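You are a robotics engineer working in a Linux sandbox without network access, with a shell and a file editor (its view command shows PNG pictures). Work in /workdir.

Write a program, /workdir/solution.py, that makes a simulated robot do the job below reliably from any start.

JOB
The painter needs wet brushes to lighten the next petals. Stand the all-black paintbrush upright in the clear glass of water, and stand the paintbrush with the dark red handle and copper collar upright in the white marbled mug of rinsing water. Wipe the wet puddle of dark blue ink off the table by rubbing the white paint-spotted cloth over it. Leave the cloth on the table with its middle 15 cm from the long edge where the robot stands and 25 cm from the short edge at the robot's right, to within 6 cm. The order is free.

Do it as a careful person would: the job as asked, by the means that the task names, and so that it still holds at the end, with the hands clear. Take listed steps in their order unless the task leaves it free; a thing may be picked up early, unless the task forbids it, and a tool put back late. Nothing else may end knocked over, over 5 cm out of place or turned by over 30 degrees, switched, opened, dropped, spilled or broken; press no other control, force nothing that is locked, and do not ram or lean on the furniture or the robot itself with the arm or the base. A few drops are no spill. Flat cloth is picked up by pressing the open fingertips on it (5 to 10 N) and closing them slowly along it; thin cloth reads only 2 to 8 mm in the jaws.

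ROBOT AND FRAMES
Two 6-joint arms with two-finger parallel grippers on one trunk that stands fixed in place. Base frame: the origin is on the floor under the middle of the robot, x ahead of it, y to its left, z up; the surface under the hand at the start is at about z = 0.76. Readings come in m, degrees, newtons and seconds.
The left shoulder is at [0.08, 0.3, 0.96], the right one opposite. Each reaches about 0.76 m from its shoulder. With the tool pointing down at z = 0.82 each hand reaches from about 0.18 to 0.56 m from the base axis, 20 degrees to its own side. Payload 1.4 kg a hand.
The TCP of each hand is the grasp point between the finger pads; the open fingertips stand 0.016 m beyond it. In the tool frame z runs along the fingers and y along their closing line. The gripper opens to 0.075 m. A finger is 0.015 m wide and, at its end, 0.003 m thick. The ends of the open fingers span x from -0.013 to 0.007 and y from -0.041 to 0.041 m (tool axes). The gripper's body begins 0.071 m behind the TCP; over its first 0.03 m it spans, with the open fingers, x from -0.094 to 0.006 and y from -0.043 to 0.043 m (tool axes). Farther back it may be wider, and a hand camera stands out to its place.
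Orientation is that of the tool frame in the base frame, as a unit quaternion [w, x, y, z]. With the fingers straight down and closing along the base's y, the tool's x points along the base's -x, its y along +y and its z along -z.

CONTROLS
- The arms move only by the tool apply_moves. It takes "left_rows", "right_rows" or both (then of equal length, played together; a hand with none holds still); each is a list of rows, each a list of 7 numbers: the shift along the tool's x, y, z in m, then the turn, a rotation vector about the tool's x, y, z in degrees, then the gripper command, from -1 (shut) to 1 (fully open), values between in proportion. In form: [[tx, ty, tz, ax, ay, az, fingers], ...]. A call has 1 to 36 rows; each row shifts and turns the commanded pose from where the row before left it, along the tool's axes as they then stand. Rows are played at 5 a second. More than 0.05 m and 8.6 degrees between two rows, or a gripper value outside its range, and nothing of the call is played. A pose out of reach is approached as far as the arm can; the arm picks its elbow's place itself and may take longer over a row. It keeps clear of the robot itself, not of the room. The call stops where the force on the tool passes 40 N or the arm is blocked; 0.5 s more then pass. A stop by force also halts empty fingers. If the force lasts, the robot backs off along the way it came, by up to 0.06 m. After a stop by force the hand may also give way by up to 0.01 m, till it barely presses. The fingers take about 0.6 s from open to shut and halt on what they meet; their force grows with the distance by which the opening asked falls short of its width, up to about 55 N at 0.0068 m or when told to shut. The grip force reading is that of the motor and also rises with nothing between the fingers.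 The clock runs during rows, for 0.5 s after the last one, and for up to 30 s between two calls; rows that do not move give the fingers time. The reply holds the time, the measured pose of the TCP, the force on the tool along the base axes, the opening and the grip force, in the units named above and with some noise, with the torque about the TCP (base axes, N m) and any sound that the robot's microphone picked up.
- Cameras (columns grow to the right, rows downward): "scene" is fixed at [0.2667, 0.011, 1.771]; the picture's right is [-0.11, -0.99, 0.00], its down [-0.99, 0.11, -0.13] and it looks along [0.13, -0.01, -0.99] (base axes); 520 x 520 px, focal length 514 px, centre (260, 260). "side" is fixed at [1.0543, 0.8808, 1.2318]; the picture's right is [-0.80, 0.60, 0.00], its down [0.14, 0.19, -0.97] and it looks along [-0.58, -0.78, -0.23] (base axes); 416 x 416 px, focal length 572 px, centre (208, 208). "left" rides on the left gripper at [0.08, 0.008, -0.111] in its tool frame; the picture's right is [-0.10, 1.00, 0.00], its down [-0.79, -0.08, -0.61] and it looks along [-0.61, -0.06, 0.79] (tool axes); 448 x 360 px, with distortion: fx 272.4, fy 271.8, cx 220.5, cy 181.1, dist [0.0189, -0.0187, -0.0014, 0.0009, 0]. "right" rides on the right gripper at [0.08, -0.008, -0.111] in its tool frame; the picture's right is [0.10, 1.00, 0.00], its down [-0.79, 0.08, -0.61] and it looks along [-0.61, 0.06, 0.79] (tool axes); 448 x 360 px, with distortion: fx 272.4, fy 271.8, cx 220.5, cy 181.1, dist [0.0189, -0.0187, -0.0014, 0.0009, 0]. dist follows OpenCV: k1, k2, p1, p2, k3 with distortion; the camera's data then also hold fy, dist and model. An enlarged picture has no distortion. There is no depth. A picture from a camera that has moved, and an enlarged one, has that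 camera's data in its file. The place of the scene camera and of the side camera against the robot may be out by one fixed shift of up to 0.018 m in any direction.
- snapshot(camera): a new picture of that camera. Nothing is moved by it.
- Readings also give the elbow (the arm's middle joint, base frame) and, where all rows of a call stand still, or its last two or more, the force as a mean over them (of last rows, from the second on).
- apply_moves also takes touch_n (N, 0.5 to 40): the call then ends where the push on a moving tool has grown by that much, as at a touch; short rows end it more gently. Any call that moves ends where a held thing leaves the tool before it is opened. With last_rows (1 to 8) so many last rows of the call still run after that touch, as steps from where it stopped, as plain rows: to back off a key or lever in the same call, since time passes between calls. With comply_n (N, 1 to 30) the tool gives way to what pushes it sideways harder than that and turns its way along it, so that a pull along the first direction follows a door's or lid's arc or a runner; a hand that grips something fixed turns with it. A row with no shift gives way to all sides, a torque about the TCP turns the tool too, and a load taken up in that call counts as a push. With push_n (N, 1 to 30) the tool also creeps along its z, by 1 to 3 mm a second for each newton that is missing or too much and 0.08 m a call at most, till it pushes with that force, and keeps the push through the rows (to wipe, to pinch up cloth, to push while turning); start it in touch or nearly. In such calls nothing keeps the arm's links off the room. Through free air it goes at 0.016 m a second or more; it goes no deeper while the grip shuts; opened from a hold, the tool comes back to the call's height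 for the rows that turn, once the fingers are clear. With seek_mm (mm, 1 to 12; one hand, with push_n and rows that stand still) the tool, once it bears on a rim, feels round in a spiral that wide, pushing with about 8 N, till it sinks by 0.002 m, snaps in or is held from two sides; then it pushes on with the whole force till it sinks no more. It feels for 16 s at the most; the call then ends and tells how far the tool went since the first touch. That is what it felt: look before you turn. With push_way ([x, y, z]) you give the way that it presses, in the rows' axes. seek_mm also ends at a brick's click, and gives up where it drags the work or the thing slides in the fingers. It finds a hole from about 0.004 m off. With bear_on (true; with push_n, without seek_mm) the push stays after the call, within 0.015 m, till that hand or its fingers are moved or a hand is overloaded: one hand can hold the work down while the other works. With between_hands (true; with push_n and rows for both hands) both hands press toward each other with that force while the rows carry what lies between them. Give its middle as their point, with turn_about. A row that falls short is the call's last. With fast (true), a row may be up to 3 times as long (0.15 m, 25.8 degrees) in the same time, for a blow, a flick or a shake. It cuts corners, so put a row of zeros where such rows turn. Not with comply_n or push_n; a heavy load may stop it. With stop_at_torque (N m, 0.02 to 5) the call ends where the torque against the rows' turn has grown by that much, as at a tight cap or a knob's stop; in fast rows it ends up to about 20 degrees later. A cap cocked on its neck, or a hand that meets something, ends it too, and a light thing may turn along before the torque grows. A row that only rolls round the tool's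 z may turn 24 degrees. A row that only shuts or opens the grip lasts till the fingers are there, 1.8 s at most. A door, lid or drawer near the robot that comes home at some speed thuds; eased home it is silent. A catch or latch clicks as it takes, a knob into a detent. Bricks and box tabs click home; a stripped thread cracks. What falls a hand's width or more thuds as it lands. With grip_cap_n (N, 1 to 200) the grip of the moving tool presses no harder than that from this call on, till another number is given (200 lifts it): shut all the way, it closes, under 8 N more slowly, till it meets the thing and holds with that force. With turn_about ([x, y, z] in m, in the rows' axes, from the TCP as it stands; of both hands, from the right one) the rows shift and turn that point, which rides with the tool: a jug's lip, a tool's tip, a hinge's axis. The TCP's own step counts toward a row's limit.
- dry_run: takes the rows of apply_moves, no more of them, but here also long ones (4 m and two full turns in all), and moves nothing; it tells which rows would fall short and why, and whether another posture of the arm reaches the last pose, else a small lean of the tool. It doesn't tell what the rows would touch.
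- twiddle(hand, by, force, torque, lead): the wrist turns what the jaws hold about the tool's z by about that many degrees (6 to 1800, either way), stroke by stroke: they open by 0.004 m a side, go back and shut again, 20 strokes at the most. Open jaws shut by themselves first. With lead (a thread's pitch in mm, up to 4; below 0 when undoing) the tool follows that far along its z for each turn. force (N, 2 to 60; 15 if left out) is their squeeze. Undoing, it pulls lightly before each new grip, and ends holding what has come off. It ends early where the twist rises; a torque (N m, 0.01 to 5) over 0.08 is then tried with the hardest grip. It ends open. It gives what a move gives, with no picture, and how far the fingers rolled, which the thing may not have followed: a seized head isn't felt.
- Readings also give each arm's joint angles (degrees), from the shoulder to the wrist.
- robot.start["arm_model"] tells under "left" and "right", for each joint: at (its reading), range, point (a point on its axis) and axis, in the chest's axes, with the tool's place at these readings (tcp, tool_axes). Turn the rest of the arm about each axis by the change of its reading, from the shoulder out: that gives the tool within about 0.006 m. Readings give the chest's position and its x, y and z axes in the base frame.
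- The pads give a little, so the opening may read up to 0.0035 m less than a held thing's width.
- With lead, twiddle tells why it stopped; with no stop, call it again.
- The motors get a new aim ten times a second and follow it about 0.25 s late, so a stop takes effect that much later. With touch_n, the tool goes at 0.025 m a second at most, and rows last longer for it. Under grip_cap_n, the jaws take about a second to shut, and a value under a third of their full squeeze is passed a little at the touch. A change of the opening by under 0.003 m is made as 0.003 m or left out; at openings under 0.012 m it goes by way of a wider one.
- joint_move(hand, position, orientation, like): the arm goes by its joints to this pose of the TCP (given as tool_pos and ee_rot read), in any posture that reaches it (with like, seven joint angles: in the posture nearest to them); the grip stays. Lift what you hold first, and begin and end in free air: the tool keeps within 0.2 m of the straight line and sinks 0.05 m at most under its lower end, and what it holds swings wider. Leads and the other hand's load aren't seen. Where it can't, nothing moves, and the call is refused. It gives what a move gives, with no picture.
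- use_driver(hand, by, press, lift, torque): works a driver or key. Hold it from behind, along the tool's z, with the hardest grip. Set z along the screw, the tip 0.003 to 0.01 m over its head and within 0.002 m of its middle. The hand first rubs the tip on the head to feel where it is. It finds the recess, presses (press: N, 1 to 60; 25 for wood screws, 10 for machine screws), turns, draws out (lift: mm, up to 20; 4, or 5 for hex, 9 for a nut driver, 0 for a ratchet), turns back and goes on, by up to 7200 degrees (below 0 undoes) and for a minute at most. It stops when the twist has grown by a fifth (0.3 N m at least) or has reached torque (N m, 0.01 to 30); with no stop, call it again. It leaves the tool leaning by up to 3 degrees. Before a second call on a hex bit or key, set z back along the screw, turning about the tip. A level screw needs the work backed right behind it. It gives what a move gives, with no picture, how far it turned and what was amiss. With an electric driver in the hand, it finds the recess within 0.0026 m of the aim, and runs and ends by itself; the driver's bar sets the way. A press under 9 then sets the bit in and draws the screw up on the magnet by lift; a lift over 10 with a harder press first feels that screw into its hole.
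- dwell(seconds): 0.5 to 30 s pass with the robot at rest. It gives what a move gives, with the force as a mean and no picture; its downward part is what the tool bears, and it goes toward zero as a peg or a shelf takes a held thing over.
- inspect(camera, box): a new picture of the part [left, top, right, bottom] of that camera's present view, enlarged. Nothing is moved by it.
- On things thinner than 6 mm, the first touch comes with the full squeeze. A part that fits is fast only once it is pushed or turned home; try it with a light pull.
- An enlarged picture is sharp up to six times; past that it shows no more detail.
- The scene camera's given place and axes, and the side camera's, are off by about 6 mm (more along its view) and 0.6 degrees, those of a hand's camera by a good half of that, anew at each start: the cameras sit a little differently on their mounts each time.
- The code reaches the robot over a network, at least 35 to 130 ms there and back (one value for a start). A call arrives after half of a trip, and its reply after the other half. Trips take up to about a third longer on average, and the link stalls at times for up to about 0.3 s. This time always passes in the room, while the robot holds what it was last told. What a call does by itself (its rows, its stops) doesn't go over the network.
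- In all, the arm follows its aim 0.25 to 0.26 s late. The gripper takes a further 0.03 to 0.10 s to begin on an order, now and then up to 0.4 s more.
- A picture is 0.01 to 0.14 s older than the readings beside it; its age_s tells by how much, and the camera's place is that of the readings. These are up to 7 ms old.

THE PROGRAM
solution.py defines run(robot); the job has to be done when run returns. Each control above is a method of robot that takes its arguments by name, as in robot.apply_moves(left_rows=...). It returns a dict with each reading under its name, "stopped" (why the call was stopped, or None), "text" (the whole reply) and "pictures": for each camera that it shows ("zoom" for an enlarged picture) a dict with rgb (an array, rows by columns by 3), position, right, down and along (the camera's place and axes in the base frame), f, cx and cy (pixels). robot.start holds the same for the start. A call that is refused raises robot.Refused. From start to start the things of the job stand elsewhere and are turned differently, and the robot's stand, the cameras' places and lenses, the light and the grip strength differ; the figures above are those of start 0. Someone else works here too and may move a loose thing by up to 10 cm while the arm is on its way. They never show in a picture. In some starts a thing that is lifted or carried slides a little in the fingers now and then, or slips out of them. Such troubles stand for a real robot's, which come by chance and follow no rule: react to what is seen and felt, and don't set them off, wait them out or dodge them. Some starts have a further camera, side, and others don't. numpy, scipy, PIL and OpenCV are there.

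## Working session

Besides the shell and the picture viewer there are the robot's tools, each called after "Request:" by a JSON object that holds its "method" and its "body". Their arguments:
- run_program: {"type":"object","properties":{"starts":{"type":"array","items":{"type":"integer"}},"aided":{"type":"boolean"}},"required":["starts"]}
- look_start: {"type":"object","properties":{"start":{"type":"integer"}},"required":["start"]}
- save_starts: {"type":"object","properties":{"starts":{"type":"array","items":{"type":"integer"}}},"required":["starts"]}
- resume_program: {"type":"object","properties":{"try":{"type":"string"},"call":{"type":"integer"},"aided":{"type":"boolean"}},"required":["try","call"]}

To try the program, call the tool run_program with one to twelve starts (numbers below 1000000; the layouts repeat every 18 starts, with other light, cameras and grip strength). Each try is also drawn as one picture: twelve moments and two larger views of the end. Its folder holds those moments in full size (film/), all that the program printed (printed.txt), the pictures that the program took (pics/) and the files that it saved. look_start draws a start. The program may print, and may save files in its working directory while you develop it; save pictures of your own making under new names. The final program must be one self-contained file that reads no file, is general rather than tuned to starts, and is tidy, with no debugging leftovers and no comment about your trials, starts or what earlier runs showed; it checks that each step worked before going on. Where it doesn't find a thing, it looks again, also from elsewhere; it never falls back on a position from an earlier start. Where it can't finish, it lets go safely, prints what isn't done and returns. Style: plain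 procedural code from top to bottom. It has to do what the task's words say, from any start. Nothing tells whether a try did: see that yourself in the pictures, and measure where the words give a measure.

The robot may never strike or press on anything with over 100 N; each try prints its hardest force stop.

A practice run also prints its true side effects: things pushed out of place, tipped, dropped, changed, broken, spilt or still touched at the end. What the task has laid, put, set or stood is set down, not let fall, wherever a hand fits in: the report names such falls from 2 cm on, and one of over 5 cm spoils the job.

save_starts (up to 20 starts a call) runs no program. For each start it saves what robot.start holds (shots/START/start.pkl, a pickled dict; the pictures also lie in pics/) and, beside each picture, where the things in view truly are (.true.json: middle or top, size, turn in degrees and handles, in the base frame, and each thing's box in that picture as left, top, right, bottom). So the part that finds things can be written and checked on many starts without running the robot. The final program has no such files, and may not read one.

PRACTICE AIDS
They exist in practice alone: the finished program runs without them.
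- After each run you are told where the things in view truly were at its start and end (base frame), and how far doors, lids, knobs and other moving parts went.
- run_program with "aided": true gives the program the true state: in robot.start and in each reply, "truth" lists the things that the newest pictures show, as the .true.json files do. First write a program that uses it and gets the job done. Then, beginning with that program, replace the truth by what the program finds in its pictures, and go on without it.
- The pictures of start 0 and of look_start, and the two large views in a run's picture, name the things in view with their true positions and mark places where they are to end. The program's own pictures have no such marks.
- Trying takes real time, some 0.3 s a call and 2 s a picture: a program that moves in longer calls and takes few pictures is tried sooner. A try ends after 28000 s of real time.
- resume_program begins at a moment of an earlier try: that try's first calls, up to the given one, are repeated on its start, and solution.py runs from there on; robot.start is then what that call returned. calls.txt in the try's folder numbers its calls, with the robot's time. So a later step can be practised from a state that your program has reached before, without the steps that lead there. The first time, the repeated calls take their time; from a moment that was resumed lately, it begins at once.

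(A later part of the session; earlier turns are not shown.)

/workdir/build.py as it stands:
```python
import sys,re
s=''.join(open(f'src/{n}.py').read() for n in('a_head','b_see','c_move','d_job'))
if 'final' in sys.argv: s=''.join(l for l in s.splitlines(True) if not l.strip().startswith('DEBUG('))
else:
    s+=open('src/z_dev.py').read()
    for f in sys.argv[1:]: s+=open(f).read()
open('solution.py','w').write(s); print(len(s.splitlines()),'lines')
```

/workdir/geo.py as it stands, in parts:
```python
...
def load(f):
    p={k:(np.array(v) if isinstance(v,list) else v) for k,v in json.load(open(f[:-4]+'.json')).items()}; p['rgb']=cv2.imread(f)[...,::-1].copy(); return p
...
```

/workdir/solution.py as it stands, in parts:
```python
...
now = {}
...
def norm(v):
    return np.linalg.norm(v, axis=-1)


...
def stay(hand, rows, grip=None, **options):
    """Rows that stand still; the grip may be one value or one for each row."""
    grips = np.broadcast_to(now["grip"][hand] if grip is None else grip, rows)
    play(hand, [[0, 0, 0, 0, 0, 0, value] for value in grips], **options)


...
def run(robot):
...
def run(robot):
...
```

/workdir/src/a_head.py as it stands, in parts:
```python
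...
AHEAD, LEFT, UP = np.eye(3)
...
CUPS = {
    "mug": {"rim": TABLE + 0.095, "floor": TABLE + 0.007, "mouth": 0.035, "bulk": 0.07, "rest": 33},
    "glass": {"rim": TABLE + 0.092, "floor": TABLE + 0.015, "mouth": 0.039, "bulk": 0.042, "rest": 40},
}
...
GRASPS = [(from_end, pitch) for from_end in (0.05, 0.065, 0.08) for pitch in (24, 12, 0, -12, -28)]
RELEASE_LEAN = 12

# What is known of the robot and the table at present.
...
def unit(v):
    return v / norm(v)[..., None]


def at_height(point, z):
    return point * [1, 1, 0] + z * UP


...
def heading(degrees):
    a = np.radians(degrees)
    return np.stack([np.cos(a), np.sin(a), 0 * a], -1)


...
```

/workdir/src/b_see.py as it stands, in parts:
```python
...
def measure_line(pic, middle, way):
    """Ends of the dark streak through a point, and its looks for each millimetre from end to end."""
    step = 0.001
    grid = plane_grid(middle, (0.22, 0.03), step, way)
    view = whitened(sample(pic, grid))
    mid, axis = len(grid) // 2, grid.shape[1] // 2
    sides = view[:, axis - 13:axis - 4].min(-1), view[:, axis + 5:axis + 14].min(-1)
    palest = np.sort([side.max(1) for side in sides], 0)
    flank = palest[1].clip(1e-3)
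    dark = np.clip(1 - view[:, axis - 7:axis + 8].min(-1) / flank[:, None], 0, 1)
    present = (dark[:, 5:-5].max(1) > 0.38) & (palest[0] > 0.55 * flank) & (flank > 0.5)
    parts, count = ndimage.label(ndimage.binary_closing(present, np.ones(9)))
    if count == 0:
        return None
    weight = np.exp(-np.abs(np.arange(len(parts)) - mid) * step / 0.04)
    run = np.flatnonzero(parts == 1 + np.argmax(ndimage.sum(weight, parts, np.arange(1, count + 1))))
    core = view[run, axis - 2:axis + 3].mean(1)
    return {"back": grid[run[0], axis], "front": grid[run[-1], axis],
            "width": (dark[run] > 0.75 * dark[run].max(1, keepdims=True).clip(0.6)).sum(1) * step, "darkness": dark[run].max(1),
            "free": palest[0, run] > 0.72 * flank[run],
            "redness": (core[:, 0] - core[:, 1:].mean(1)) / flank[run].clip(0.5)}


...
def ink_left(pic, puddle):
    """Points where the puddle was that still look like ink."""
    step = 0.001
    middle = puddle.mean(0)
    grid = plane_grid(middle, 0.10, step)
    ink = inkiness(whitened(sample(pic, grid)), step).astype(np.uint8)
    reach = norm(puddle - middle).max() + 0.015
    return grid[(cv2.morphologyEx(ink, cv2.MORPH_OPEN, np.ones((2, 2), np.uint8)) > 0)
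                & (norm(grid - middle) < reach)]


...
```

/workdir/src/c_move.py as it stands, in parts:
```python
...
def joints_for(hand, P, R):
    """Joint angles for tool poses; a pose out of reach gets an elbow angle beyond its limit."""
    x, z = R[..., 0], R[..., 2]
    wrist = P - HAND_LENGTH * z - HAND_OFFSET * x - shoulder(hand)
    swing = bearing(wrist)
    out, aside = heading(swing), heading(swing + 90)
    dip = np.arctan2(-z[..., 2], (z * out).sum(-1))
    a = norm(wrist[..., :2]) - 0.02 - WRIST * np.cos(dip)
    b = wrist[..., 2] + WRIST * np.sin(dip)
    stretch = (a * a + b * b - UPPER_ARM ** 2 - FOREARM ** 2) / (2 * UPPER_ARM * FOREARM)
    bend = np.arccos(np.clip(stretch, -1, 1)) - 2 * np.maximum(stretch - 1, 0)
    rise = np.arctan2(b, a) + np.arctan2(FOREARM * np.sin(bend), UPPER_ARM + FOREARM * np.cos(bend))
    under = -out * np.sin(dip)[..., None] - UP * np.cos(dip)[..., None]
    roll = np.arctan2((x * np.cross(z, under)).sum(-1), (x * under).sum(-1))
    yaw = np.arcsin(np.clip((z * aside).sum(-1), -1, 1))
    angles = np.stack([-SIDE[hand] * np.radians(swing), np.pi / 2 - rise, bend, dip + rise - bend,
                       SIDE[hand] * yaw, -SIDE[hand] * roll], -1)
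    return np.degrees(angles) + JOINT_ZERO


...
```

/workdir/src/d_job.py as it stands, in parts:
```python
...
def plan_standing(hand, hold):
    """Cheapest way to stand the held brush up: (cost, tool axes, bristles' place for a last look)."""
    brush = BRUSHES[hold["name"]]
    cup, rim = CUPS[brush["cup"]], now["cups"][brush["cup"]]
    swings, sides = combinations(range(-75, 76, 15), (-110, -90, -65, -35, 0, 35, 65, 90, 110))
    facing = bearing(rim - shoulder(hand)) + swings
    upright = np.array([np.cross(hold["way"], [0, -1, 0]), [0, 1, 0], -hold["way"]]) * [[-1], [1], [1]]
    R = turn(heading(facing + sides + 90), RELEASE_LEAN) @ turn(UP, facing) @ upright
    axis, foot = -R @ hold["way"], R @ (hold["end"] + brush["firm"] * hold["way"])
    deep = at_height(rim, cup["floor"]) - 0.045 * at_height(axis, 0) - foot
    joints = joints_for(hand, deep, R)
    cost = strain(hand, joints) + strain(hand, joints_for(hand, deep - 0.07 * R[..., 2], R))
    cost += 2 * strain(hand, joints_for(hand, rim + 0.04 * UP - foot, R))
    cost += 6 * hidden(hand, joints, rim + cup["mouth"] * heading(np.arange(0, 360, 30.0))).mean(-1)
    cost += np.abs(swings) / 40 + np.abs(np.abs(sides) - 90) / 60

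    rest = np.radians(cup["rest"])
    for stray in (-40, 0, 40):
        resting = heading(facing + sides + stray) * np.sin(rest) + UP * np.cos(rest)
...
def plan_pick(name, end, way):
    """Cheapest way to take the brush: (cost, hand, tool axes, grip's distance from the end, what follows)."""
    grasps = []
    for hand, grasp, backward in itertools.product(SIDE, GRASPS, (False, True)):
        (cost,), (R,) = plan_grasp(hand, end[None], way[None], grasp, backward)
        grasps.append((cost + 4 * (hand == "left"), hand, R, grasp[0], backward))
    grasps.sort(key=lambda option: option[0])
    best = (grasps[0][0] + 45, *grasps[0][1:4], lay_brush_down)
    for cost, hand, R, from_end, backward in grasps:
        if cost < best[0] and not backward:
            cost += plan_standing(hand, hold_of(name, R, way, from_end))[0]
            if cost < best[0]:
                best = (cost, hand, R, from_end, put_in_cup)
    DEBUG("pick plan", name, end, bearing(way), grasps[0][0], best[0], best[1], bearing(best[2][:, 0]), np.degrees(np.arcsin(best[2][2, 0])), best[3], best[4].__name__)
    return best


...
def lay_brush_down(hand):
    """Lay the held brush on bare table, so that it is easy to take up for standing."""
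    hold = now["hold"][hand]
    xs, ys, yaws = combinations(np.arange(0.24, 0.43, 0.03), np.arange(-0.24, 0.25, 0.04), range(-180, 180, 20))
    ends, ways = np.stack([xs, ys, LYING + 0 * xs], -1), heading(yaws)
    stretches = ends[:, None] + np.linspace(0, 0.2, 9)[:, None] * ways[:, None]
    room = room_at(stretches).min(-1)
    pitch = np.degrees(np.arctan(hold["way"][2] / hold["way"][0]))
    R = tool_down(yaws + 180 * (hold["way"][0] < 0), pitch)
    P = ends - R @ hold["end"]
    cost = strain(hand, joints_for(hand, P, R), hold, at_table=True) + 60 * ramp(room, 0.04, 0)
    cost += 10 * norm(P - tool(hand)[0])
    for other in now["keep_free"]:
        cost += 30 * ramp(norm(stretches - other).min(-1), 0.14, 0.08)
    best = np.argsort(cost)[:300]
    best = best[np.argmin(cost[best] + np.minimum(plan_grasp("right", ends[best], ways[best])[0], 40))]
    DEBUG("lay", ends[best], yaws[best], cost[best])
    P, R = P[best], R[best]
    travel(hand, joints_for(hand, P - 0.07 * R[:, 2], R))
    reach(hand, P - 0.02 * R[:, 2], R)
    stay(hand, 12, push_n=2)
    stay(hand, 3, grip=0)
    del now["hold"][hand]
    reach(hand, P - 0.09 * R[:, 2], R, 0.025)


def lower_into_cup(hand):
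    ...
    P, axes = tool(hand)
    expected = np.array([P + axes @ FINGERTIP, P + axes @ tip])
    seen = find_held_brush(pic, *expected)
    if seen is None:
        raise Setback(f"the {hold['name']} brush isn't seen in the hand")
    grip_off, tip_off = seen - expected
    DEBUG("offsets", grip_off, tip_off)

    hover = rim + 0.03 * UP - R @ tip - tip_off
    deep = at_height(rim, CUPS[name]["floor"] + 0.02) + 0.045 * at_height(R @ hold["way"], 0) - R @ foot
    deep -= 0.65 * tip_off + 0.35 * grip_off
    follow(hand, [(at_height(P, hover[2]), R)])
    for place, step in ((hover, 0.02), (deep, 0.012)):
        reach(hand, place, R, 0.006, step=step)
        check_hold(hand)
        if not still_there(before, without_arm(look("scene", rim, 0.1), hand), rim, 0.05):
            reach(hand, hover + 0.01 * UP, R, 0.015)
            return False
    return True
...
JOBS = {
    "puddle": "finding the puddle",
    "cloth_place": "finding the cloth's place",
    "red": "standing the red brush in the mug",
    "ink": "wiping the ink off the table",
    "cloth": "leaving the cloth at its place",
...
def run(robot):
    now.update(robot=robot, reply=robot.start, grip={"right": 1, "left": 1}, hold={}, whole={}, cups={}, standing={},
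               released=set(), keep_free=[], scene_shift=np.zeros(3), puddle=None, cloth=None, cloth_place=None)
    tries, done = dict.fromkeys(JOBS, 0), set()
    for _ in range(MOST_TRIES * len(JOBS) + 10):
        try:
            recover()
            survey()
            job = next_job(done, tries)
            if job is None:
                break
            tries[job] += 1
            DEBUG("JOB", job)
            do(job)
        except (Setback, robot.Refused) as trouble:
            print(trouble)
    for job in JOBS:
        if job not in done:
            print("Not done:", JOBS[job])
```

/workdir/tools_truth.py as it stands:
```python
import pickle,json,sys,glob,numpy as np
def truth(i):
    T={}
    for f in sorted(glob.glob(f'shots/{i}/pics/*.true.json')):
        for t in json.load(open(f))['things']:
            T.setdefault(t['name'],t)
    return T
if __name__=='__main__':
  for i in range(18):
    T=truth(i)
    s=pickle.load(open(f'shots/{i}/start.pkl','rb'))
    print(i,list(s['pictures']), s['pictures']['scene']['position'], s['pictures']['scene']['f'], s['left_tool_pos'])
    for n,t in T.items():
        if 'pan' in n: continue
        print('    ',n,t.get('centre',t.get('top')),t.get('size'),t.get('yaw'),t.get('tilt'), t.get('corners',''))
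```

```bash
cd /workdir && cat test_plan.py devlib.py | head -90; ls shots | wc -l; for s in 0 2 5 7; do echo; grep -h "FORCED\|JOB\|PRINT\|pick plan" runs/017_start$s/log.txt | cut -c1-130 | awk '!s[substr($0,index($0," "))]++'; grep "T black\|T dark" runs/017_start$s/log.txt | tail -2; done
```

```text
import pickle,os,sys,time
from solution import *
import solution as S
from tools_truth import truth
np.set_printoptions(precision=3,suppress=True,linewidth=200)
import devlib
q=np.random.default_rng(0).uniform([-60,0,30,-60,20,-110],[60,70,140,60,160,110],(20,6))
for h in SIDE:
    P,R=pose_at(h,q)[:2]; P2,R2=devlib.fk(h,q); print(abs(P-P2).max(),abs(R-R2).max(),np.median(abs(joints_for(h,P,R)-q).max(1)))
print(pose_at('right',PARKED))
for i in range(18):
    p=pickle.load(open(f'shots/{i}/start.pkl','rb'))['pictures']['scene']; T=truth(i)
    mug=np.array(T['marbled mug']['centre']); mug-=0.016*heading(T['marbled mug']['yaw']); cl=np.array(T['blotting cloth']['centre'])
    now.update(cups={'mug':at_height(mug,.855),'glass':at_height(np.array(T['water glass']['centre']),.852)},standing={},eye=p['position'],room=free_room(p),whole={'scene':p},keep_free=[cl+[0,.187,0],cl],hold={})
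    for name,tn in(('red','dark red round brush'),('black','black round brush')):
        end=np.array(T[tn]['centre'])-[T[tn]['size'][2]/2,0,0]; out=[]
        t=time.time(); S._log.clear(); c,hand,R,fe,put=plan_pick(name,end,AHEAD); l=S._log[-1]; plan_standing(hand,hold_of(name,R,AHEAD,fe))
        print(i,l[15:],S._log[-1][19:],round(time.time()-t,1))
import numpy as np, cv2, pickle
from scipy.spatial.transform import Rotation as Rot
np.set_printoptions(precision=4,suppress=True,linewidth=200)
SH={'left':np.array([0.06,0.3,0.96]),'right':np.array([0.06,-0.3,0.96])}
SG={'left':1,'right':-1}
L1,L2,L3,LT,OX=0.264,0.2522,0.0738,0.1665,0.0440
LO=np.array([-148,-88,16,-88,2,-118.]); HI=np.array([173,118,175,88,178,118.])
Q0=np.array([0,0,13.75,-13.75,90,0])
def ik(hand,P,R):
    x,z=R[...,0],R[...,2]
    W=P-LT*z-OX*x-SH[hand]
    az=np.arctan2(W[...,1],W[...,0]); r=np.hypot(W[...,0],W[...,1])-0.02
    e=np.stack([np.cos(az),np.sin(az),0*az],-1); n=np.stack([-np.sin(az),np.cos(az),0*az],-1)
    ze=(z*e).sum(-1); zn=(z*n).sum(-1)
    ph=np.arctan2(-z[...,2],ze)
    a=r-L3*np.cos(ph); b=W[...,2]+L3*np.sin(ph)
    D=np.hypot(a,b)
    bend=np.arccos(np.clip((D*D-L1*L1-L2*L2)/(2*L1*L2),-1,1))
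    up=np.arctan2(b,a)+np.arctan2(L2*np.sin(bend),L1+L2*np.cos(bend))
    a5=e*np.sin(ph)[...,None]; a5[...,2]+=np.cos(ph)
    y0=np.cross(z,-a5)
    roll=np.arctan2((x*y0).sum(-1),(x*-a5).sum(-1))
    s=SG[hand]
    q=np.degrees(np.stack([-s*az,np.pi/2-up,bend,ph+up-bend,s*np.arcsin(np.clip(zn,-1,1)),-s*roll],-1))+Q0
    q[...,3]=(q[...,3]+180)%360-180
    return q
def fk(hand,q):
    s=SG[hand]; t=np.radians(q-Q0)
    az=-s*t[...,0]; up=np.pi/2-t[...,1]; fo=up-t[...,2]; ph=t[...,3]-fo; yw=s*t[...,4]; roll=-s*t[...,5]
    e=np.stack([np.cos(az),np.sin(az),0*az],-1); n=np.stack([-np.sin(az),np.cos(az),0*az],-1); Z=np.array([0,0,1.])
    c=lambda v:np.cos(v)[...,None]; si=lambda v:np.sin(v)[...,None]
    u=e*c(ph)-Z*si(ph); x0=-(e*si(ph)+Z*c(ph))
    z=u*c(yw)+n*si(yw); x=x0*c(roll)+np.cross(z,x0)*si(roll)
    W=SH[hand]+0.02*e+L1*(e*c(up)+Z*si(up))+L2*(e*c(fo)+Z*si(fo))+L3*u
    return W+LT*z+OX*x,np.stack([x,np.cross(z,x),z],-1)
S={}
def meas(hand):
    r=S['r']; w,x,y,z=r[hand+'_ee_rot']
    return np.array(r[hand+'_tool_pos']),Rot.from_quat([x,y,z,w]).as_matrix()
def init(robot):
    S['robot']=robot; S['r']=robot.start; S['cmd']={h:meas(h) for h in SH}; S['g']={h:1.0 for h in SH}; S['n']=0
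def log(tag,hand):
    r=S['r']; P,R=meas(hand); Pc,Rc=S['cmd'][hand]
    S.get("quiet") or print(f"{tag}: t={r['clock']} P={P} err(mm)={np.round((P-Pc)*1000,1)} rot={np.round(Rot.from_matrix(R@Rc.T).as_rotvec(degrees=True),1)} F={r[hand+'_ft_force']} w={r[hand+'_grip_width']} gf={r[hand+'_finger_force']} q={r[hand+'_joint angles']} stop={r['stopped']}", [ (k,v) for k,v in r.items() if not k.startswith(('left','right','chest','clock','text','truth','pictures','stopped'))])
def play(hand,poses,grip=None,step=0.03,turn=7.5,tag='',still=0,**kw):
    P,R=S['cmd'][hand]; rows=[]; ends=[]
    if grip is not None: S['g'][hand]=grip
    g=S['g'][hand]
    for P1,R1 in poses:
        rv=Rot.from_matrix(R.T@R1).as_rotvec()
        n=max(1,int(np.ceil(max(np.linalg.norm(P1-P)/step,np.degrees(np.linalg.norm(rv))/turn)-1e-6)))
        dP=(P1-P)/n; dR=Rot.from_rotvec(rv/n).as_matrix()
        for k in range(n):
            rows.append([float(v) for v in (*(R.T@dP),*np.degrees(rv/n),g)]); P=P+dP; R=R@dR; ends.append((P,R))
    for k in range(still): rows.append([0,0,0,0,0,0,g]); ends.append((P,R))
    for k in range(0,len(rows),36):
        r=S['robot'].apply_moves(**{hand+'_rows':rows[k:k+36]},**kw); S['r']=r
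        S['cmd'][hand]=ends[min(k+36,len(rows))-1]
        if r['stopped']:
            log(tag,hand); S['cmd'][hand]=meas(hand); return r
    log(tag,hand)
    return r
def jpath(hand,P,R,**kw):
    q0=ik(hand,*S['cmd'][hand]); q1=ik(hand,P,R)
    qs=q0+(q1-q0)*np.linspace(0,1,200)[:,None]; Ps,Rs=fk(hand,qs)
    d=np.linalg.norm(np.diff(Ps,axis=0),axis=1).max()*199/0.035; a=Rot.from_matrix(Rs[1:]@Rs[:-1].transpose(0,2,1)).magnitude().max()*199/np.radians(7.5)
    n=int(max(d,a))+1
    Ps,Rs=fk(hand,q0+(q1-q0)*np.linspace(0,1,n+1)[1:,None])
    return play(hand,list(zip(Ps,Rs)),step=0.05,turn=8.5,**kw)
def proj(p,P):
    d=np.asarray(P)-p['position']; w=d@p['along']
    return np.stack([p['cx']+p['f']*(d@p['right'])/w, p['cy']+p.get('fy',p['f'])*(d@p['down'])/w],-1)
78

8/15.7: JOB puddle
15/30.1: JOB cloth_place
17/32.1: JOB red
19/32.1: pick plan red [0.285 -0.005 0.764] 0 3.84 16.3 right -12 12 0.05 put_in_cup
30/64.2: FORCED DROP red 0.95
33/72.2: PRINT the brush slipped out of the fingers
62/113.2: PRINT the red brush isn't found
167/248.7: JOB ink
192/316.5: JOB black
193/316.5: pick plan black [0.236 0.066 0.764] 0 0.668 9.2 right -3 12 0.065 put_in_cup
206/352.1: FORCED DROP black 0.319
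233/407.6: PRINT the black brush isn't found
301/508.7: pick plan black [0.395 0.122 0.764] -55 38.2 51.6 right -37 24 0.08 put_in_cup
312/532.6: PRINT the right hand didn't get to its place
324/560.8: PRINT Not done: standing the red brush in the mug
324/560.8: PRINT Not done: standing the black brush in the glass
324/560.8:   T black rou (0.362 0.163 0.765) -93 90
324/560.8:   T dark red  (0.763 0.063 0.775) 116 85

8/15.8: JOB puddle
14/30.1: JOB cloth_place
16/32.4: JOB red
18/32.4: pick plan red [0.336 0.061 0.764] 0 6 18.4 right -12 12 0.05 put_in_cup
31/63.6: FORCED DROP red 0.847
34/72.2: PRINT the brush slipped out of the fingers
64/114.7: PRINT the red brush isn't found
176/250.5: JOB ink
204/328.0: JOB black
205/328.0: pick plan black [0.286 0.132 0.764] -0.5 0.858 2.88 right -3.5 12 0.05 put_in_cup
219/359.6: FORCED DROP black 0.533
231/382.0: pick plan black [0.732 0.107 0.764] -122 2.39e+03 2.44e+03 right 49 24 0.08 lay_brush_down
231/382.0: PRINT the black brush lies out of reach
243/384.8: pick plan black [0.732 0.108 0.764] -122 2.43e+03 2.48e+03 right 49 24 0.08 lay_brush_down
248/389.4: pick plan black [0.732 0.108 0.764] -122 2.41e+03 2.46e+03 right 49 24 0.08 lay_brush_down
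268/399.6: PRINT Not done: standing the red brush in the mug
268/399.6: PRINT Not done: standing the black brush in the glass
268/399.6:   T black rou (0.535 0.064 0.765) -166 90
268/399.6:   T dark red  (0.681 0.02 0.764) -33 89

8/15.9: JOB puddle
15/30.4: JOB cloth_place
17/32.5: JOB red
19/32.5: pick plan red [0.227 -0.006 0.764] 0 0.00851 28.7 right -9 0 0.05 put_in_cup
31/66.3: FORCED DROP red 0.99
34/74.1: PRINT the brush slipped out of the fingers
42/82.8: pick plan red [0.791 -0.004248 0.764] -158 2e+03 2.04e+03 right 40.5 24 0.08 lay_brush_down
42/82.8: PRINT the red brush lies out of reach
60/89.1: pick plan red [0.79 -0.004439 0.764] -158 1.98e+03 2.03e+03 right 40.5 24 0.08 lay_brush_down
74/100.3: JOB ink
101/172.8: JOB black
102/172.8: pick plan black [0.181 0.06579 0.764] -0.5 3.13 35.7 right -9.5 -12 0.08 put_in_cup
113/205.3: FORCED DROP black 0.904
122/222.2: pick plan black [0.61 -0.075 0.764] 45 393 395 right 63 24 0.05 put_in_cup
122/222.2: PRINT the black brush lies out of reach
137/237.5: PRINT Not done: standing the red brush in the mug
137/237.5: PRINT Not done: standing the black brush in the glass
137/237.5:   T black rou (0.655 -0.005 0.781) 111 79
137/237.5:   T dark red  (0.705 -0.03 0.764) 111 89

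8/16.0: JOB puddle
15/30.8: JOB cloth_place
17/33.1: JOB red
19/33.1: pick plan red [0.274 0.112 0.764] 0 1.01 16.2 right -3 12 0.05 put_in_cup
31/65.5: FORCED DROP red 0.913
34/73.6: PRINT the brush slipped out of the fingers
48/82.3: pick plan red [0.682 0.09199 0.764] -138 429 474 left 24 24 0.08 lay_brush_down
48/82.3: PRINT the red brush lies out of reach
96/108.2: JOB ink
123/189.7: JOB black
124/189.7: pick plan black [0.223 0.182 0.764] -1.987e-16 4 11.4 right -1.987e-16 12 0.08 put_in_cup
138/225.5: FORCED DROP black 0.715
171/283.9: PRINT the black brush isn't found
279/428.2: PRINT Not done: standing the red brush in the mug
279/428.2: PRINT Not done: standing the black brush in the glass
279/428.2:   T black rou (0.606 0.1 0.765) -27 90
279/428.2:   T dark red  (0.62 0.017 0.764) 131 89
```

```bash
cd /workdir && python3 - <<'EOF'
p='src/d_job.py'; s=open(p).read()
s=s.replace('''    best = (grasps[0][0] + 45, *grasps[0][1:4], lay_brush_down)''','''    best = (grasps[0][0] + (90 if name in now["relaid"] else 45), *grasps[0][1:4], lay_brush_down)''')
s=s.replace('''    stay(hand, 3, grip=0)
    del now["hold"][hand]
''','''    stay(hand, 3, grip=0)
    now["relaid"].add(now["hold"].pop(hand)["name"])
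''')
s=s.replace('''    now.update(robot=robot, reply=robot.start, grip={"right": 1, "left": 1}, hold={}, whole={}, cups={}, standing={},
               released=set(), keep_free=[], scene_shift=np.zeros(3), puddle=None, cloth=None, cloth_place=None)''','''    now.update(
        robot=robot,
        reply=robot.start,  # the newest readings
        grip={"right": 1, "left": 1},  # each gripper's last command
        hold={},  # for a hand that holds a brush: its name, end and direction in the tool frame
        whole={},  # each camera's newest whole picture
        scene_shift=np.zeros(3),  # correction to the scene camera's given place
        cups={},  # the middle of each cup's rim
        standing={},  # points along each brush that sticks out of its cup
        released=set(),  # brushes let go in their cups
        relaid=set(),  # brushes laid back on the table
        keep_free=[],  # places on the table where the cloth has to get
        puddle=None, cloth=None, cloth_place=None)''')
open(p,'w').write(s)
EOF
python3 build.py final; python3 -m pyflakes solution.py 2>&1 | head; awk 'length>120{print FILENAME": "FNR": "length": "$0}' solution.py; grep -n "DEBUG\|truth\|open(" solution.py; python3 - <<'EOF'
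import ast,re
s=open('/workdir/solution.py').read(); t=ast.parse(s)
names=[n.name for n in t.body if isinstance(n,(ast.FunctionDef,ast.ClassDef))]+[x.id for n in t.body if isinstance(n,ast.Assign) for x in ast.walk(n) if isinstance(x,ast.Name) and isinstance(x.ctx,ast.Store)]
print([n for n in names if len(re.findall(r'\b'+n+r'\b',s))<2])
for f in t.body:
    if isinstance(f,ast.FunctionDef):
        st={x.id for x in ast.walk(f) if isinstance(x,ast.Name) and isinstance(x.ctx,ast.Store)}|{a.arg for a in f.args.args}
        ld={x.id for x in ast.walk(f) if isinstance(x,ast.Name) and isinstance(x.ctx,ast.Load)}
        if st-ld-{'_'}: print(f.name,st-ld-{'_'})
        if st&set(names): print('shadow',f.name,st&set(names))
print([m.start() for m in re.finditer(r'\n\n\n\n',s)])
EOF
```

```text
1181 lines
python3.13: No module named pyflakes
solution.py: 250: 128:             "width": (dark[run] > 0.75 * dark[run].max(1, keepdims=True).clip(0.6)).sum(1) * step, "darkness": dark[run].max(1),
solution.py: 354: 123:     return (red < 0.68) & (red > 0.15) & (blue > 1.17 * red) & (blue > 1.12 * green) & (blue < 0.85) & (red < 1.07 * green)
solution.py: 446: 124:     edge = (before > 0.66) & (after < 0.82 * before) & np.roll(seen, -12, 0) & (ndimage.uniform_filter1d(grey, 25, 0) < 1.0)
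solution.py: 452: 126:     length = ndimage.map_coordinates(edge.astype(np.float32), [lines, np.broadcast_to(columns, lines.shape)], order=1).sum(-1)
[]
shadow measure_line {'run'}
shadow ink_left {'reach'}
shadow joints_for {'rise'}
shadow tool_down {'pitch'}
shadow plan_grasp {'pitch', 'from_end'}
shadow hold_of {'from_end'}
shadow plan_pick {'from_end'}
shadow pick_brush {'from_end'}
shadow lay_brush_down {'pitch'}
shadow stand_brush {'from_end'}
[21324]
```

```bash
cd /workdir && python3 - <<'EOF'
def sub(p,*pairs):
    s=open(p).read()
    for a,b in pairs:
        assert s.count(a)==1,(p,a,s.count(a))
        s=s.replace(a,b)
    open(p,'w').write(s)
sub('src/b_see.py',
('''    run = np.flatnonzero(parts == 1 + np.argmax(ndimage.sum(weight, parts, np.arange(1, count + 1))))
    core = view[run, axis - 2:axis + 3].mean(1)
    return {"back": grid[run[0], axis], "front": grid[run[-1], axis],
            "width": (dark[run] > 0.75 * dark[run].max(1, keepdims=True).clip(0.6)).sum(1) * step, "darkness": dark[run].max(1),
            "free": palest[0, run] > 0.72 * flank[run],
            "redness": (core[:, 0] - core[:, 1:].mean(1)) / flank[run].clip(0.5)}
''','''    rows = np.flatnonzero(parts == 1 + np.argmax(ndimage.sum(weight, parts, np.arange(1, count + 1))))
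    core, darkness = view[rows, axis - 2:axis + 3].mean(1), dark[rows].max(1)
    return {"back": grid[rows[0], axis], "front": grid[rows[-1], axis], "darkness": darkness,
            "width": (dark[rows] > 0.75 * darkness.clip(0.6)[:, None]).sum(1) * step,
            "free": palest[0, rows] > 0.72 * flank[rows],
            "redness": (core[:, 0] - core[:, 1:].mean(1)) / flank[rows].clip(0.5)}
'''),
('''    return (red < 0.68) & (red > 0.15) & (blue > 1.17 * red) & (blue > 1.12 * green) & (blue < 0.85) & (red < 1.07 * green)
''','''    dark = (red > 0.15) & (red < 0.68) & (blue < 0.85)
    return dark & (blue > 1.17 * red) & (blue > 1.12 * green) & (red < 1.07 * green)
'''),
('''    reach = norm(puddle - middle).max() + 0.015
    return grid[(cv2.morphologyEx(ink, cv2.MORPH_OPEN, np.ones((2, 2), np.uint8)) > 0)
                & (norm(grid - middle) < reach)]
''','''    ink = cv2.morphologyEx(ink, cv2.MORPH_OPEN, np.ones((2, 2), np.uint8)) > 0
    return grid[ink & (norm(grid - middle) < norm(puddle - middle).max() + 0.015)]
'''),
('''    edge = (before > 0.66) & (after < 0.82 * before) & np.roll(seen, -12, 0) & (ndimage.uniform_filter1d(grey, 25, 0) < 1.0)
''','''    edge = (before > 0.66) & (after < 0.82 * before) & (ndimage.uniform_filter1d(grey, 25, 0) < 1.0)
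    edge &= np.roll(seen, -12, 0)
'''),
('''    length = ndimage.map_coordinates(edge.astype(np.float32), [lines, np.broadcast_to(columns, lines.shape)], order=1).sum(-1)
''','''    cells = [lines, np.broadcast_to(columns, lines.shape)]
    length = ndimage.map_coordinates(edge.astype(np.float32), cells, order=1).sum(-1)
'''))
sub('src/c_move.py',
('''    rise = np.arctan2(b, a)''','''    slope = np.arctan2(b, a)'''),
('''np.pi / 2 - rise, bend, dip + rise - bend,''','''np.pi / 2 - slope, bend, dip + slope - bend,'''))
for n in('a_head','b_see','c_move','d_job'):
    s=open(f'src/{n}.py').read().strip('\n')
    open(f'src/{n}.py','w').write(s+('\n' if n=='d_job' else '\n\n\n'))
EOF
python3 build.py final; awk 'length>120{print FNR": "length": "$0}' solution.py; python3 -c "
import re;s=open('solution.py').read();print(len(re.findall(r'\n\n\n\n',s)))"; grep -n "^# ---" solution.py; grep -n "#" solution.py | grep -v "# ---"; python3 -c "import solution"
```

```text
1181 lines
0
91:# ---------------------------------------------------------------- pictures
461:# ---------------------------------------------------------------- the arms' geometry
556:# ---------------------------------------------------------------- moving and looking
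723:# ---------------------------------------------------------------- the table as a whole
795:# ---------------------------------------------------------------- brushes
1019:# ---------------------------------------------------------------- cloth
1084:# ---------------------------------------------------------------- the job
14:# A brush's length includes its bristles; "firm" is the part that bears on a cup's floor.
19:# "mouth" and "bulk" are radii; "rest" is the lean, in degrees, at which the brush lies against the rim.
32:# Balls (x, y, z, radius in the tool frame) that cover fingers, gripper body, wrist and hand camera.
40:# Ways to take a brush: distance from the handle's end, and how far the fingers tip toward the tool's x.
45:# What is known of the robot and the table at present.
971:    # Take the push off the soft joints, or the hand would sink onto the rim as it opens.
1156:        reply=robot.start,  # the newest readings
1157:        grip={"right": 1, "left": 1},  # each gripper's last command
1158:        hold={},  # for a hand that holds a brush: its name, end and direction in the tool frame
1159:        whole={},  # each camera's newest whole picture
1160:        scene_shift=np.zeros(3),  # correction to the scene camera's given place
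1161:        cups={},  # the middle of each cup's rim
1162:        standing={},  # points along each brush that sticks out of its cup
1163:        released=set(),  # brushes let go in their cups
1164:        relaid=set(),  # brushes laid back on the table
1165:        keep_free=[],  # places on the table where the cloth has to get
```

```bash
cd /workdir && cat > tmp/leanstat.py <<'EOF'
import sys,re,glob,numpy as np
for pre in sys.argv[1:]:
  for d in sorted(glob.glob('runs/'+pre+'*'),key=lambda d:int(d.split('start')[1])):
    try: L=open(d+'/log.txt').read().splitlines()
    except: continue
    T={};job=None;seq={'red':[],'black':[]};on=0
    for i,l in enumerate(L):
        m=re.match(r'(\d+)/.*  T (.{9}) \((.*)\) (\S+) (\S+)',l)
        if m:
            k=m.group(2)[:5]; T[k]=(np.array(m.group(3).split(),float),m.group(4),m.group(5))
            if on and k==('dark ' if job=='red' else 'black'):
                v=180-int(m.group(5))
                if not seq[job] or seq[job][-1]!=v: seq[job].append(v)
        if 'JOB' in l: job=l.split('JOB ')[1]; on=0
        if 'push_way' in l: on=1
    if T: print(d[5:].ljust(16),'red',str(seq['red']).ljust(28),'end',180-int(T['dark '][2]),T['dark '][0][2],' black',str(seq['black']).ljust(28),'end',180-int(T['black'][2]),T['black'][0][2])
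EOF
python3 tmp/leanstat.py 011 012 015 018 019 020; python3 - <<'EOF'
import json
T=json.load(open('/workdir/shots/0/pics/000_scene.true.json'))
T=T if isinstance(T,list) else T.get('things',T)
for t in T:
    if any(w in t['name'] for w in('brush','mug','glass')): print(t)
EOF
```

```text
011_start1       red [21, 30, 32, 33]             end 33 0.853  black [21, 24, 27, 29, 33, 36, 39] end 39 0.859
011_start2       red [22, 31, 32]                 end 32 0.853  black [18, 25, 27, 29, 32, 36, 39] end 39 0.86
011_start5       red [16, 33]                     end 33 0.852  black [15, 40]                     end 40 0.858
011_start6       red [18, 33]                     end 33 0.852  black []                           end 90 0.764
012_start3       red [19, 28, 31]                 end 31 0.854  black [18, 30, 39]                 end 39 0.859
012_start4       red [15, 32, 35, 39, 34]         end 34 0.852  black [22, 39]                     end 39 0.859
012_start6       red [19, 31, 33]                 end 33 0.852  black [17, 39]                     end 39 0.859
012_start7       red [21, 29, 30, 32, 33]         end 33 0.853  black [15, 40]                     end 40 0.858
012_start8       red [21, 29, 31, 32]             end 32 0.853  black [17, 25, 28, 31, 34, 39]     end 39 0.859
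012_start9       red [25, 29, 30, 32, 34]         end 34 0.852  black [23, 32, 34, 39, 40]         end 40 0.859
015_start10      red [20, 29, 31]                 end 31 0.854  black [18, 19, 20, 21, 25, 27, 39] end 39 0.859
015_start11      red [25, 26, 27, 29, 30, 31, 33] end 33 0.852  black [23, 24, 32, 34, 39]         end 39 0.859
015_start12      red [27, 28, 32, 33]             end 33 0.853  black [18, 39, 40]                 end 40 0.859
015_start13      red [17, 18, 30, 31, 32, 33]     end 33 0.853  black [18, 27, 30, 33, 37, 40]     end 40 0.858
015_start14      red [28, 29, 30, 31, 33]         end 33 0.853  black [18, 40]                     end 40 0.858
015_start15      red [17, 18, 32]                 end 33 0.853  black [16, 17, 40]                 end 40 0.858
015_start16      red [25, 26, 29, 30, 31, 33]     end 33 0.853  black [19, 20, 21, 39]             end 39 0.859
015_start17      red [17, 18, 19, 31, 32, 33]     end 33 0.853  black [17, 18, 23, 26, 29, 31, 33, 40] end 40 0.859
018_start1234    red [16, 24, 31, 32]             end 32 0.854  black [15, 16, 17, 23, 26, 40]     end 40 0.858
018_start2345    red [15, 16, 32, 33]             end 33 0.853  black [11, 12, 39, 40]             end 40 0.859
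018_start13579   red [20, 28, 29]                 end 32 0.853  black [12, 13, 39, 40]             end 40 0.859
018_start24680   red [16, 17, 32]                 end 32 0.853  black [14, 23, 26, 31, 33, 36, 39] end 39 0.859
018_start31415   red [15, 16, 17, 18, 29]         end 33 0.852  black [13, 39]                     end 39 0.859
018_start86420   red [20, 21, 23, 24, 29, 30, 31, 32, 33] end 33 0.853  black [15, 16, 17, 24, 26, 29, 30, 32, 38, 39] end 39 0.86
018_start161803  red [19, 20, 21, 22, 29, 30, 31, 32, 33] end 33 0.852  black [17, 18, 22, 26, 27, 30, 40] end 40 0.858
018_start271828  red [18, 19, 20, 21, 31, 33]     end 33 0.853  black [15, 17, 25, 27, 39, 40]     end 40 0.859
018_start577215  red [25, 32, 33]                 end 33 0.853  black [19, 20, 21, 40]             end 40 0.858
018_start999983  red [23, 24, 25, 29, 30, 32]     end 33 0.853  black [20, 21, 31, 35, 39]         end 39 0.859
019_start13      red [11, 12, 13, 32, 33]         end 33 0.853  black [12, 13, 17, 21, 23, 25, 26, 40] end 40 0.859
019_start14      red [19, 32, 33]                 end 33 0.853  black [9, 39]                      end 39 0.859
019_start15      red [11, 33]                     end 33 0.853  black [9, 39]                      end 39 0.858
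019_start271828  red [11, 24, 30]                 end 30 0.856  black [13, 14, 17, 20, 22, 24, 40] end 40 0.858
019_start577215  red [16, 33]                     end 33 0.852  black [16, 17, 18, 25, 27, 30, 32, 34, 38] end 38 0.86
019_start999983  red [19, 20, 33]                 end 33 0.852  black [17, 18, 19, 20, 25, 27, 39, 40] end 40 0.858
020_start0       red [11, 33]                     end 33 0.852  black [17, 23, 29, 36, 38]         end 38 0.861
020_start13      red [10, 11, 29, 30, 32]         end 32 0.854  black []                           end 90 0.765
020_start16      red [12, 19, 22, 23, 26, 27, 33] end 33 0.853  black [10, 40]                     end 40 0.858
{'name': 'black round brush', 'centre': [0.326, 0.07, 0.764], 'size': [0.009, 0.009, 0.188], 'yaw': -90.0, 'tilt': 90, 'foot_top_z': [0.76, 0.769], 'box': [222, 247, 234, 344]}
{'name': 'water glass', 'centre': [0.592, -0.152, 0.806], 'size': [0.08, 0.078, 0.092], 'yaw': -117.0, 'tilt': 0, 'foot_top_z': [0.76, 0.852], 'box': [307, 114, 353, 168]}
{'name': 'dark red round brush', 'centre': [0.371, 0.0, 0.764], 'size': [0.008, 0.008, 0.177], 'yaw': -90.0, 'tilt': 89, 'foot_top_z': [0.759, 0.768], 'box': [255, 223, 266, 313]}
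{'name': 'marbled mug', 'centre': [0.533, 0.047, 0.807], 'size': [0.116, 0.084, 0.095], 'yaw': -2.0, 'tilt': 0, 'foot_top_z': [0.76, 0.855], 'box': [206, 152, 251, 216]}
```

View /workdir/runs/019_start14/film.png

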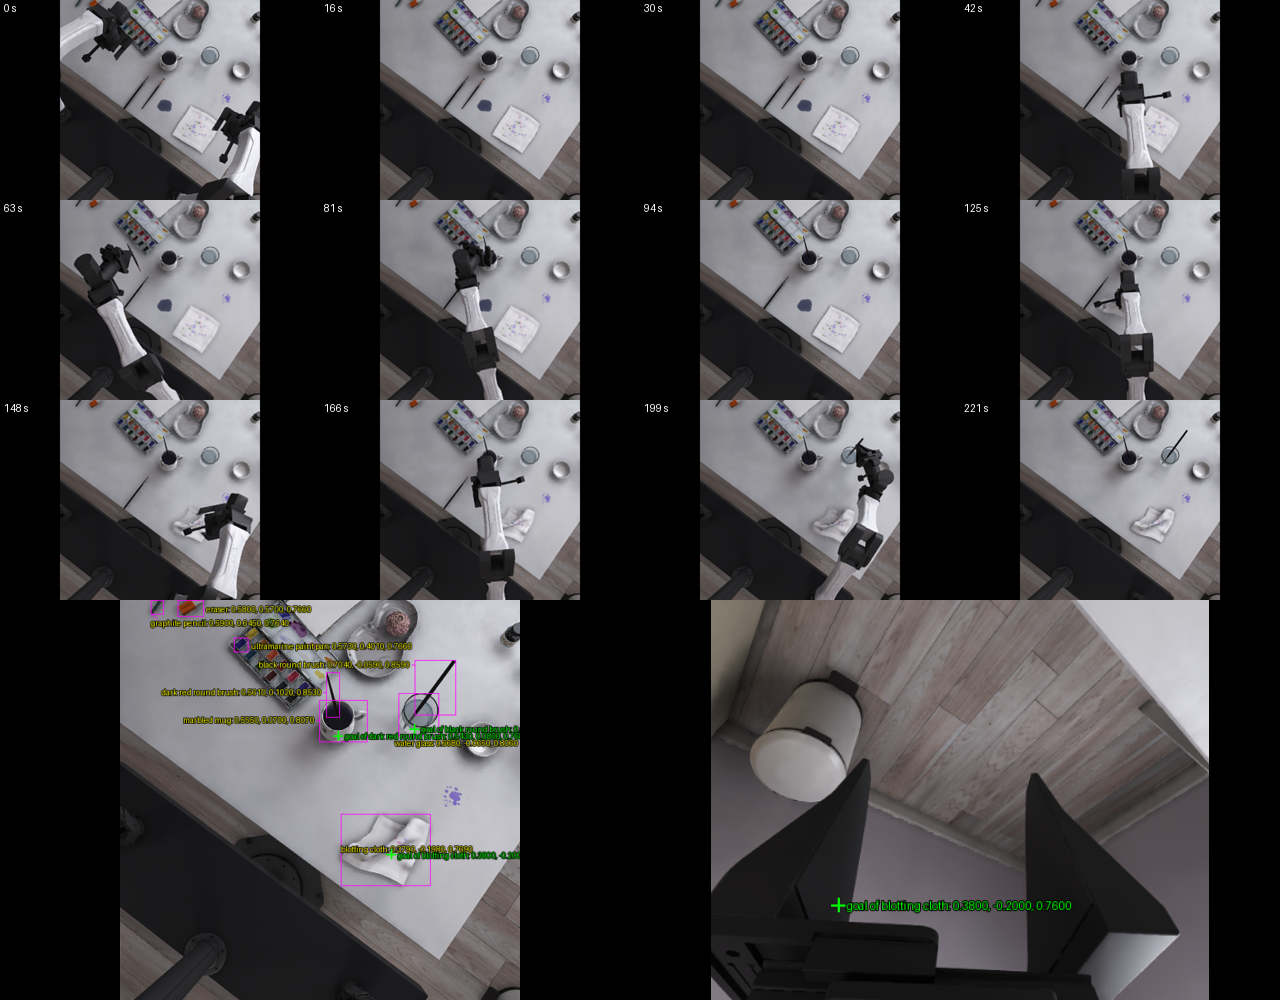

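```bash
cd /workdir && cp -r src src_v1 && python3 - <<'EOF'
def sub(p,*pairs):
    s=open(p).read()
    for a,b in pairs:
        assert s.count(a)==1,(p,a,s.count(a))
        s=s.replace(a,b)
    open(p,'w').write(s)
sub('src/a_head.py',("RELEASE_LEAN = 12\n","# A brush is let go at this lean, in degrees, with its foot this far from the cup's middle toward the lean.\nRELEASE_LEAN, FOOT_OFFSET = 6, 0.012\n"))
sub('src/d_job.py',
('''    deep = at_height(rim, cup["floor"]) - 0.045 * at_height(axis, 0) - foot
''','''    deep = at_height(rim, cup["floor"]) + FOOT_OFFSET * heading(facing + sides) - foot
'''),
('''    hover = rim + 0.03 * UP - R @ tip - tip_off
    deep = at_height(rim, CUPS[name]["floor"] + 0.02) + 0.045 * at_height(R @ hold["way"], 0) - R @ foot
''','''    aside = FOOT_OFFSET * unit(at_height(-R @ hold["way"], 0))
    hover = rim + 0.03 * UP + aside / 2 - R @ tip - tip_off
    deep = at_height(rim, CUPS[name]["floor"]) + aside - R @ (foot + 0.02 * hold["way"])
'''))
EOF
cat > tmp/hook_brushes.py <<'EOF'

for k in ("ink", "cloth"): del JOBS[k]
EOF
python3 build.py tmp/hook_brushes.py
```

```text
1241 lines
```

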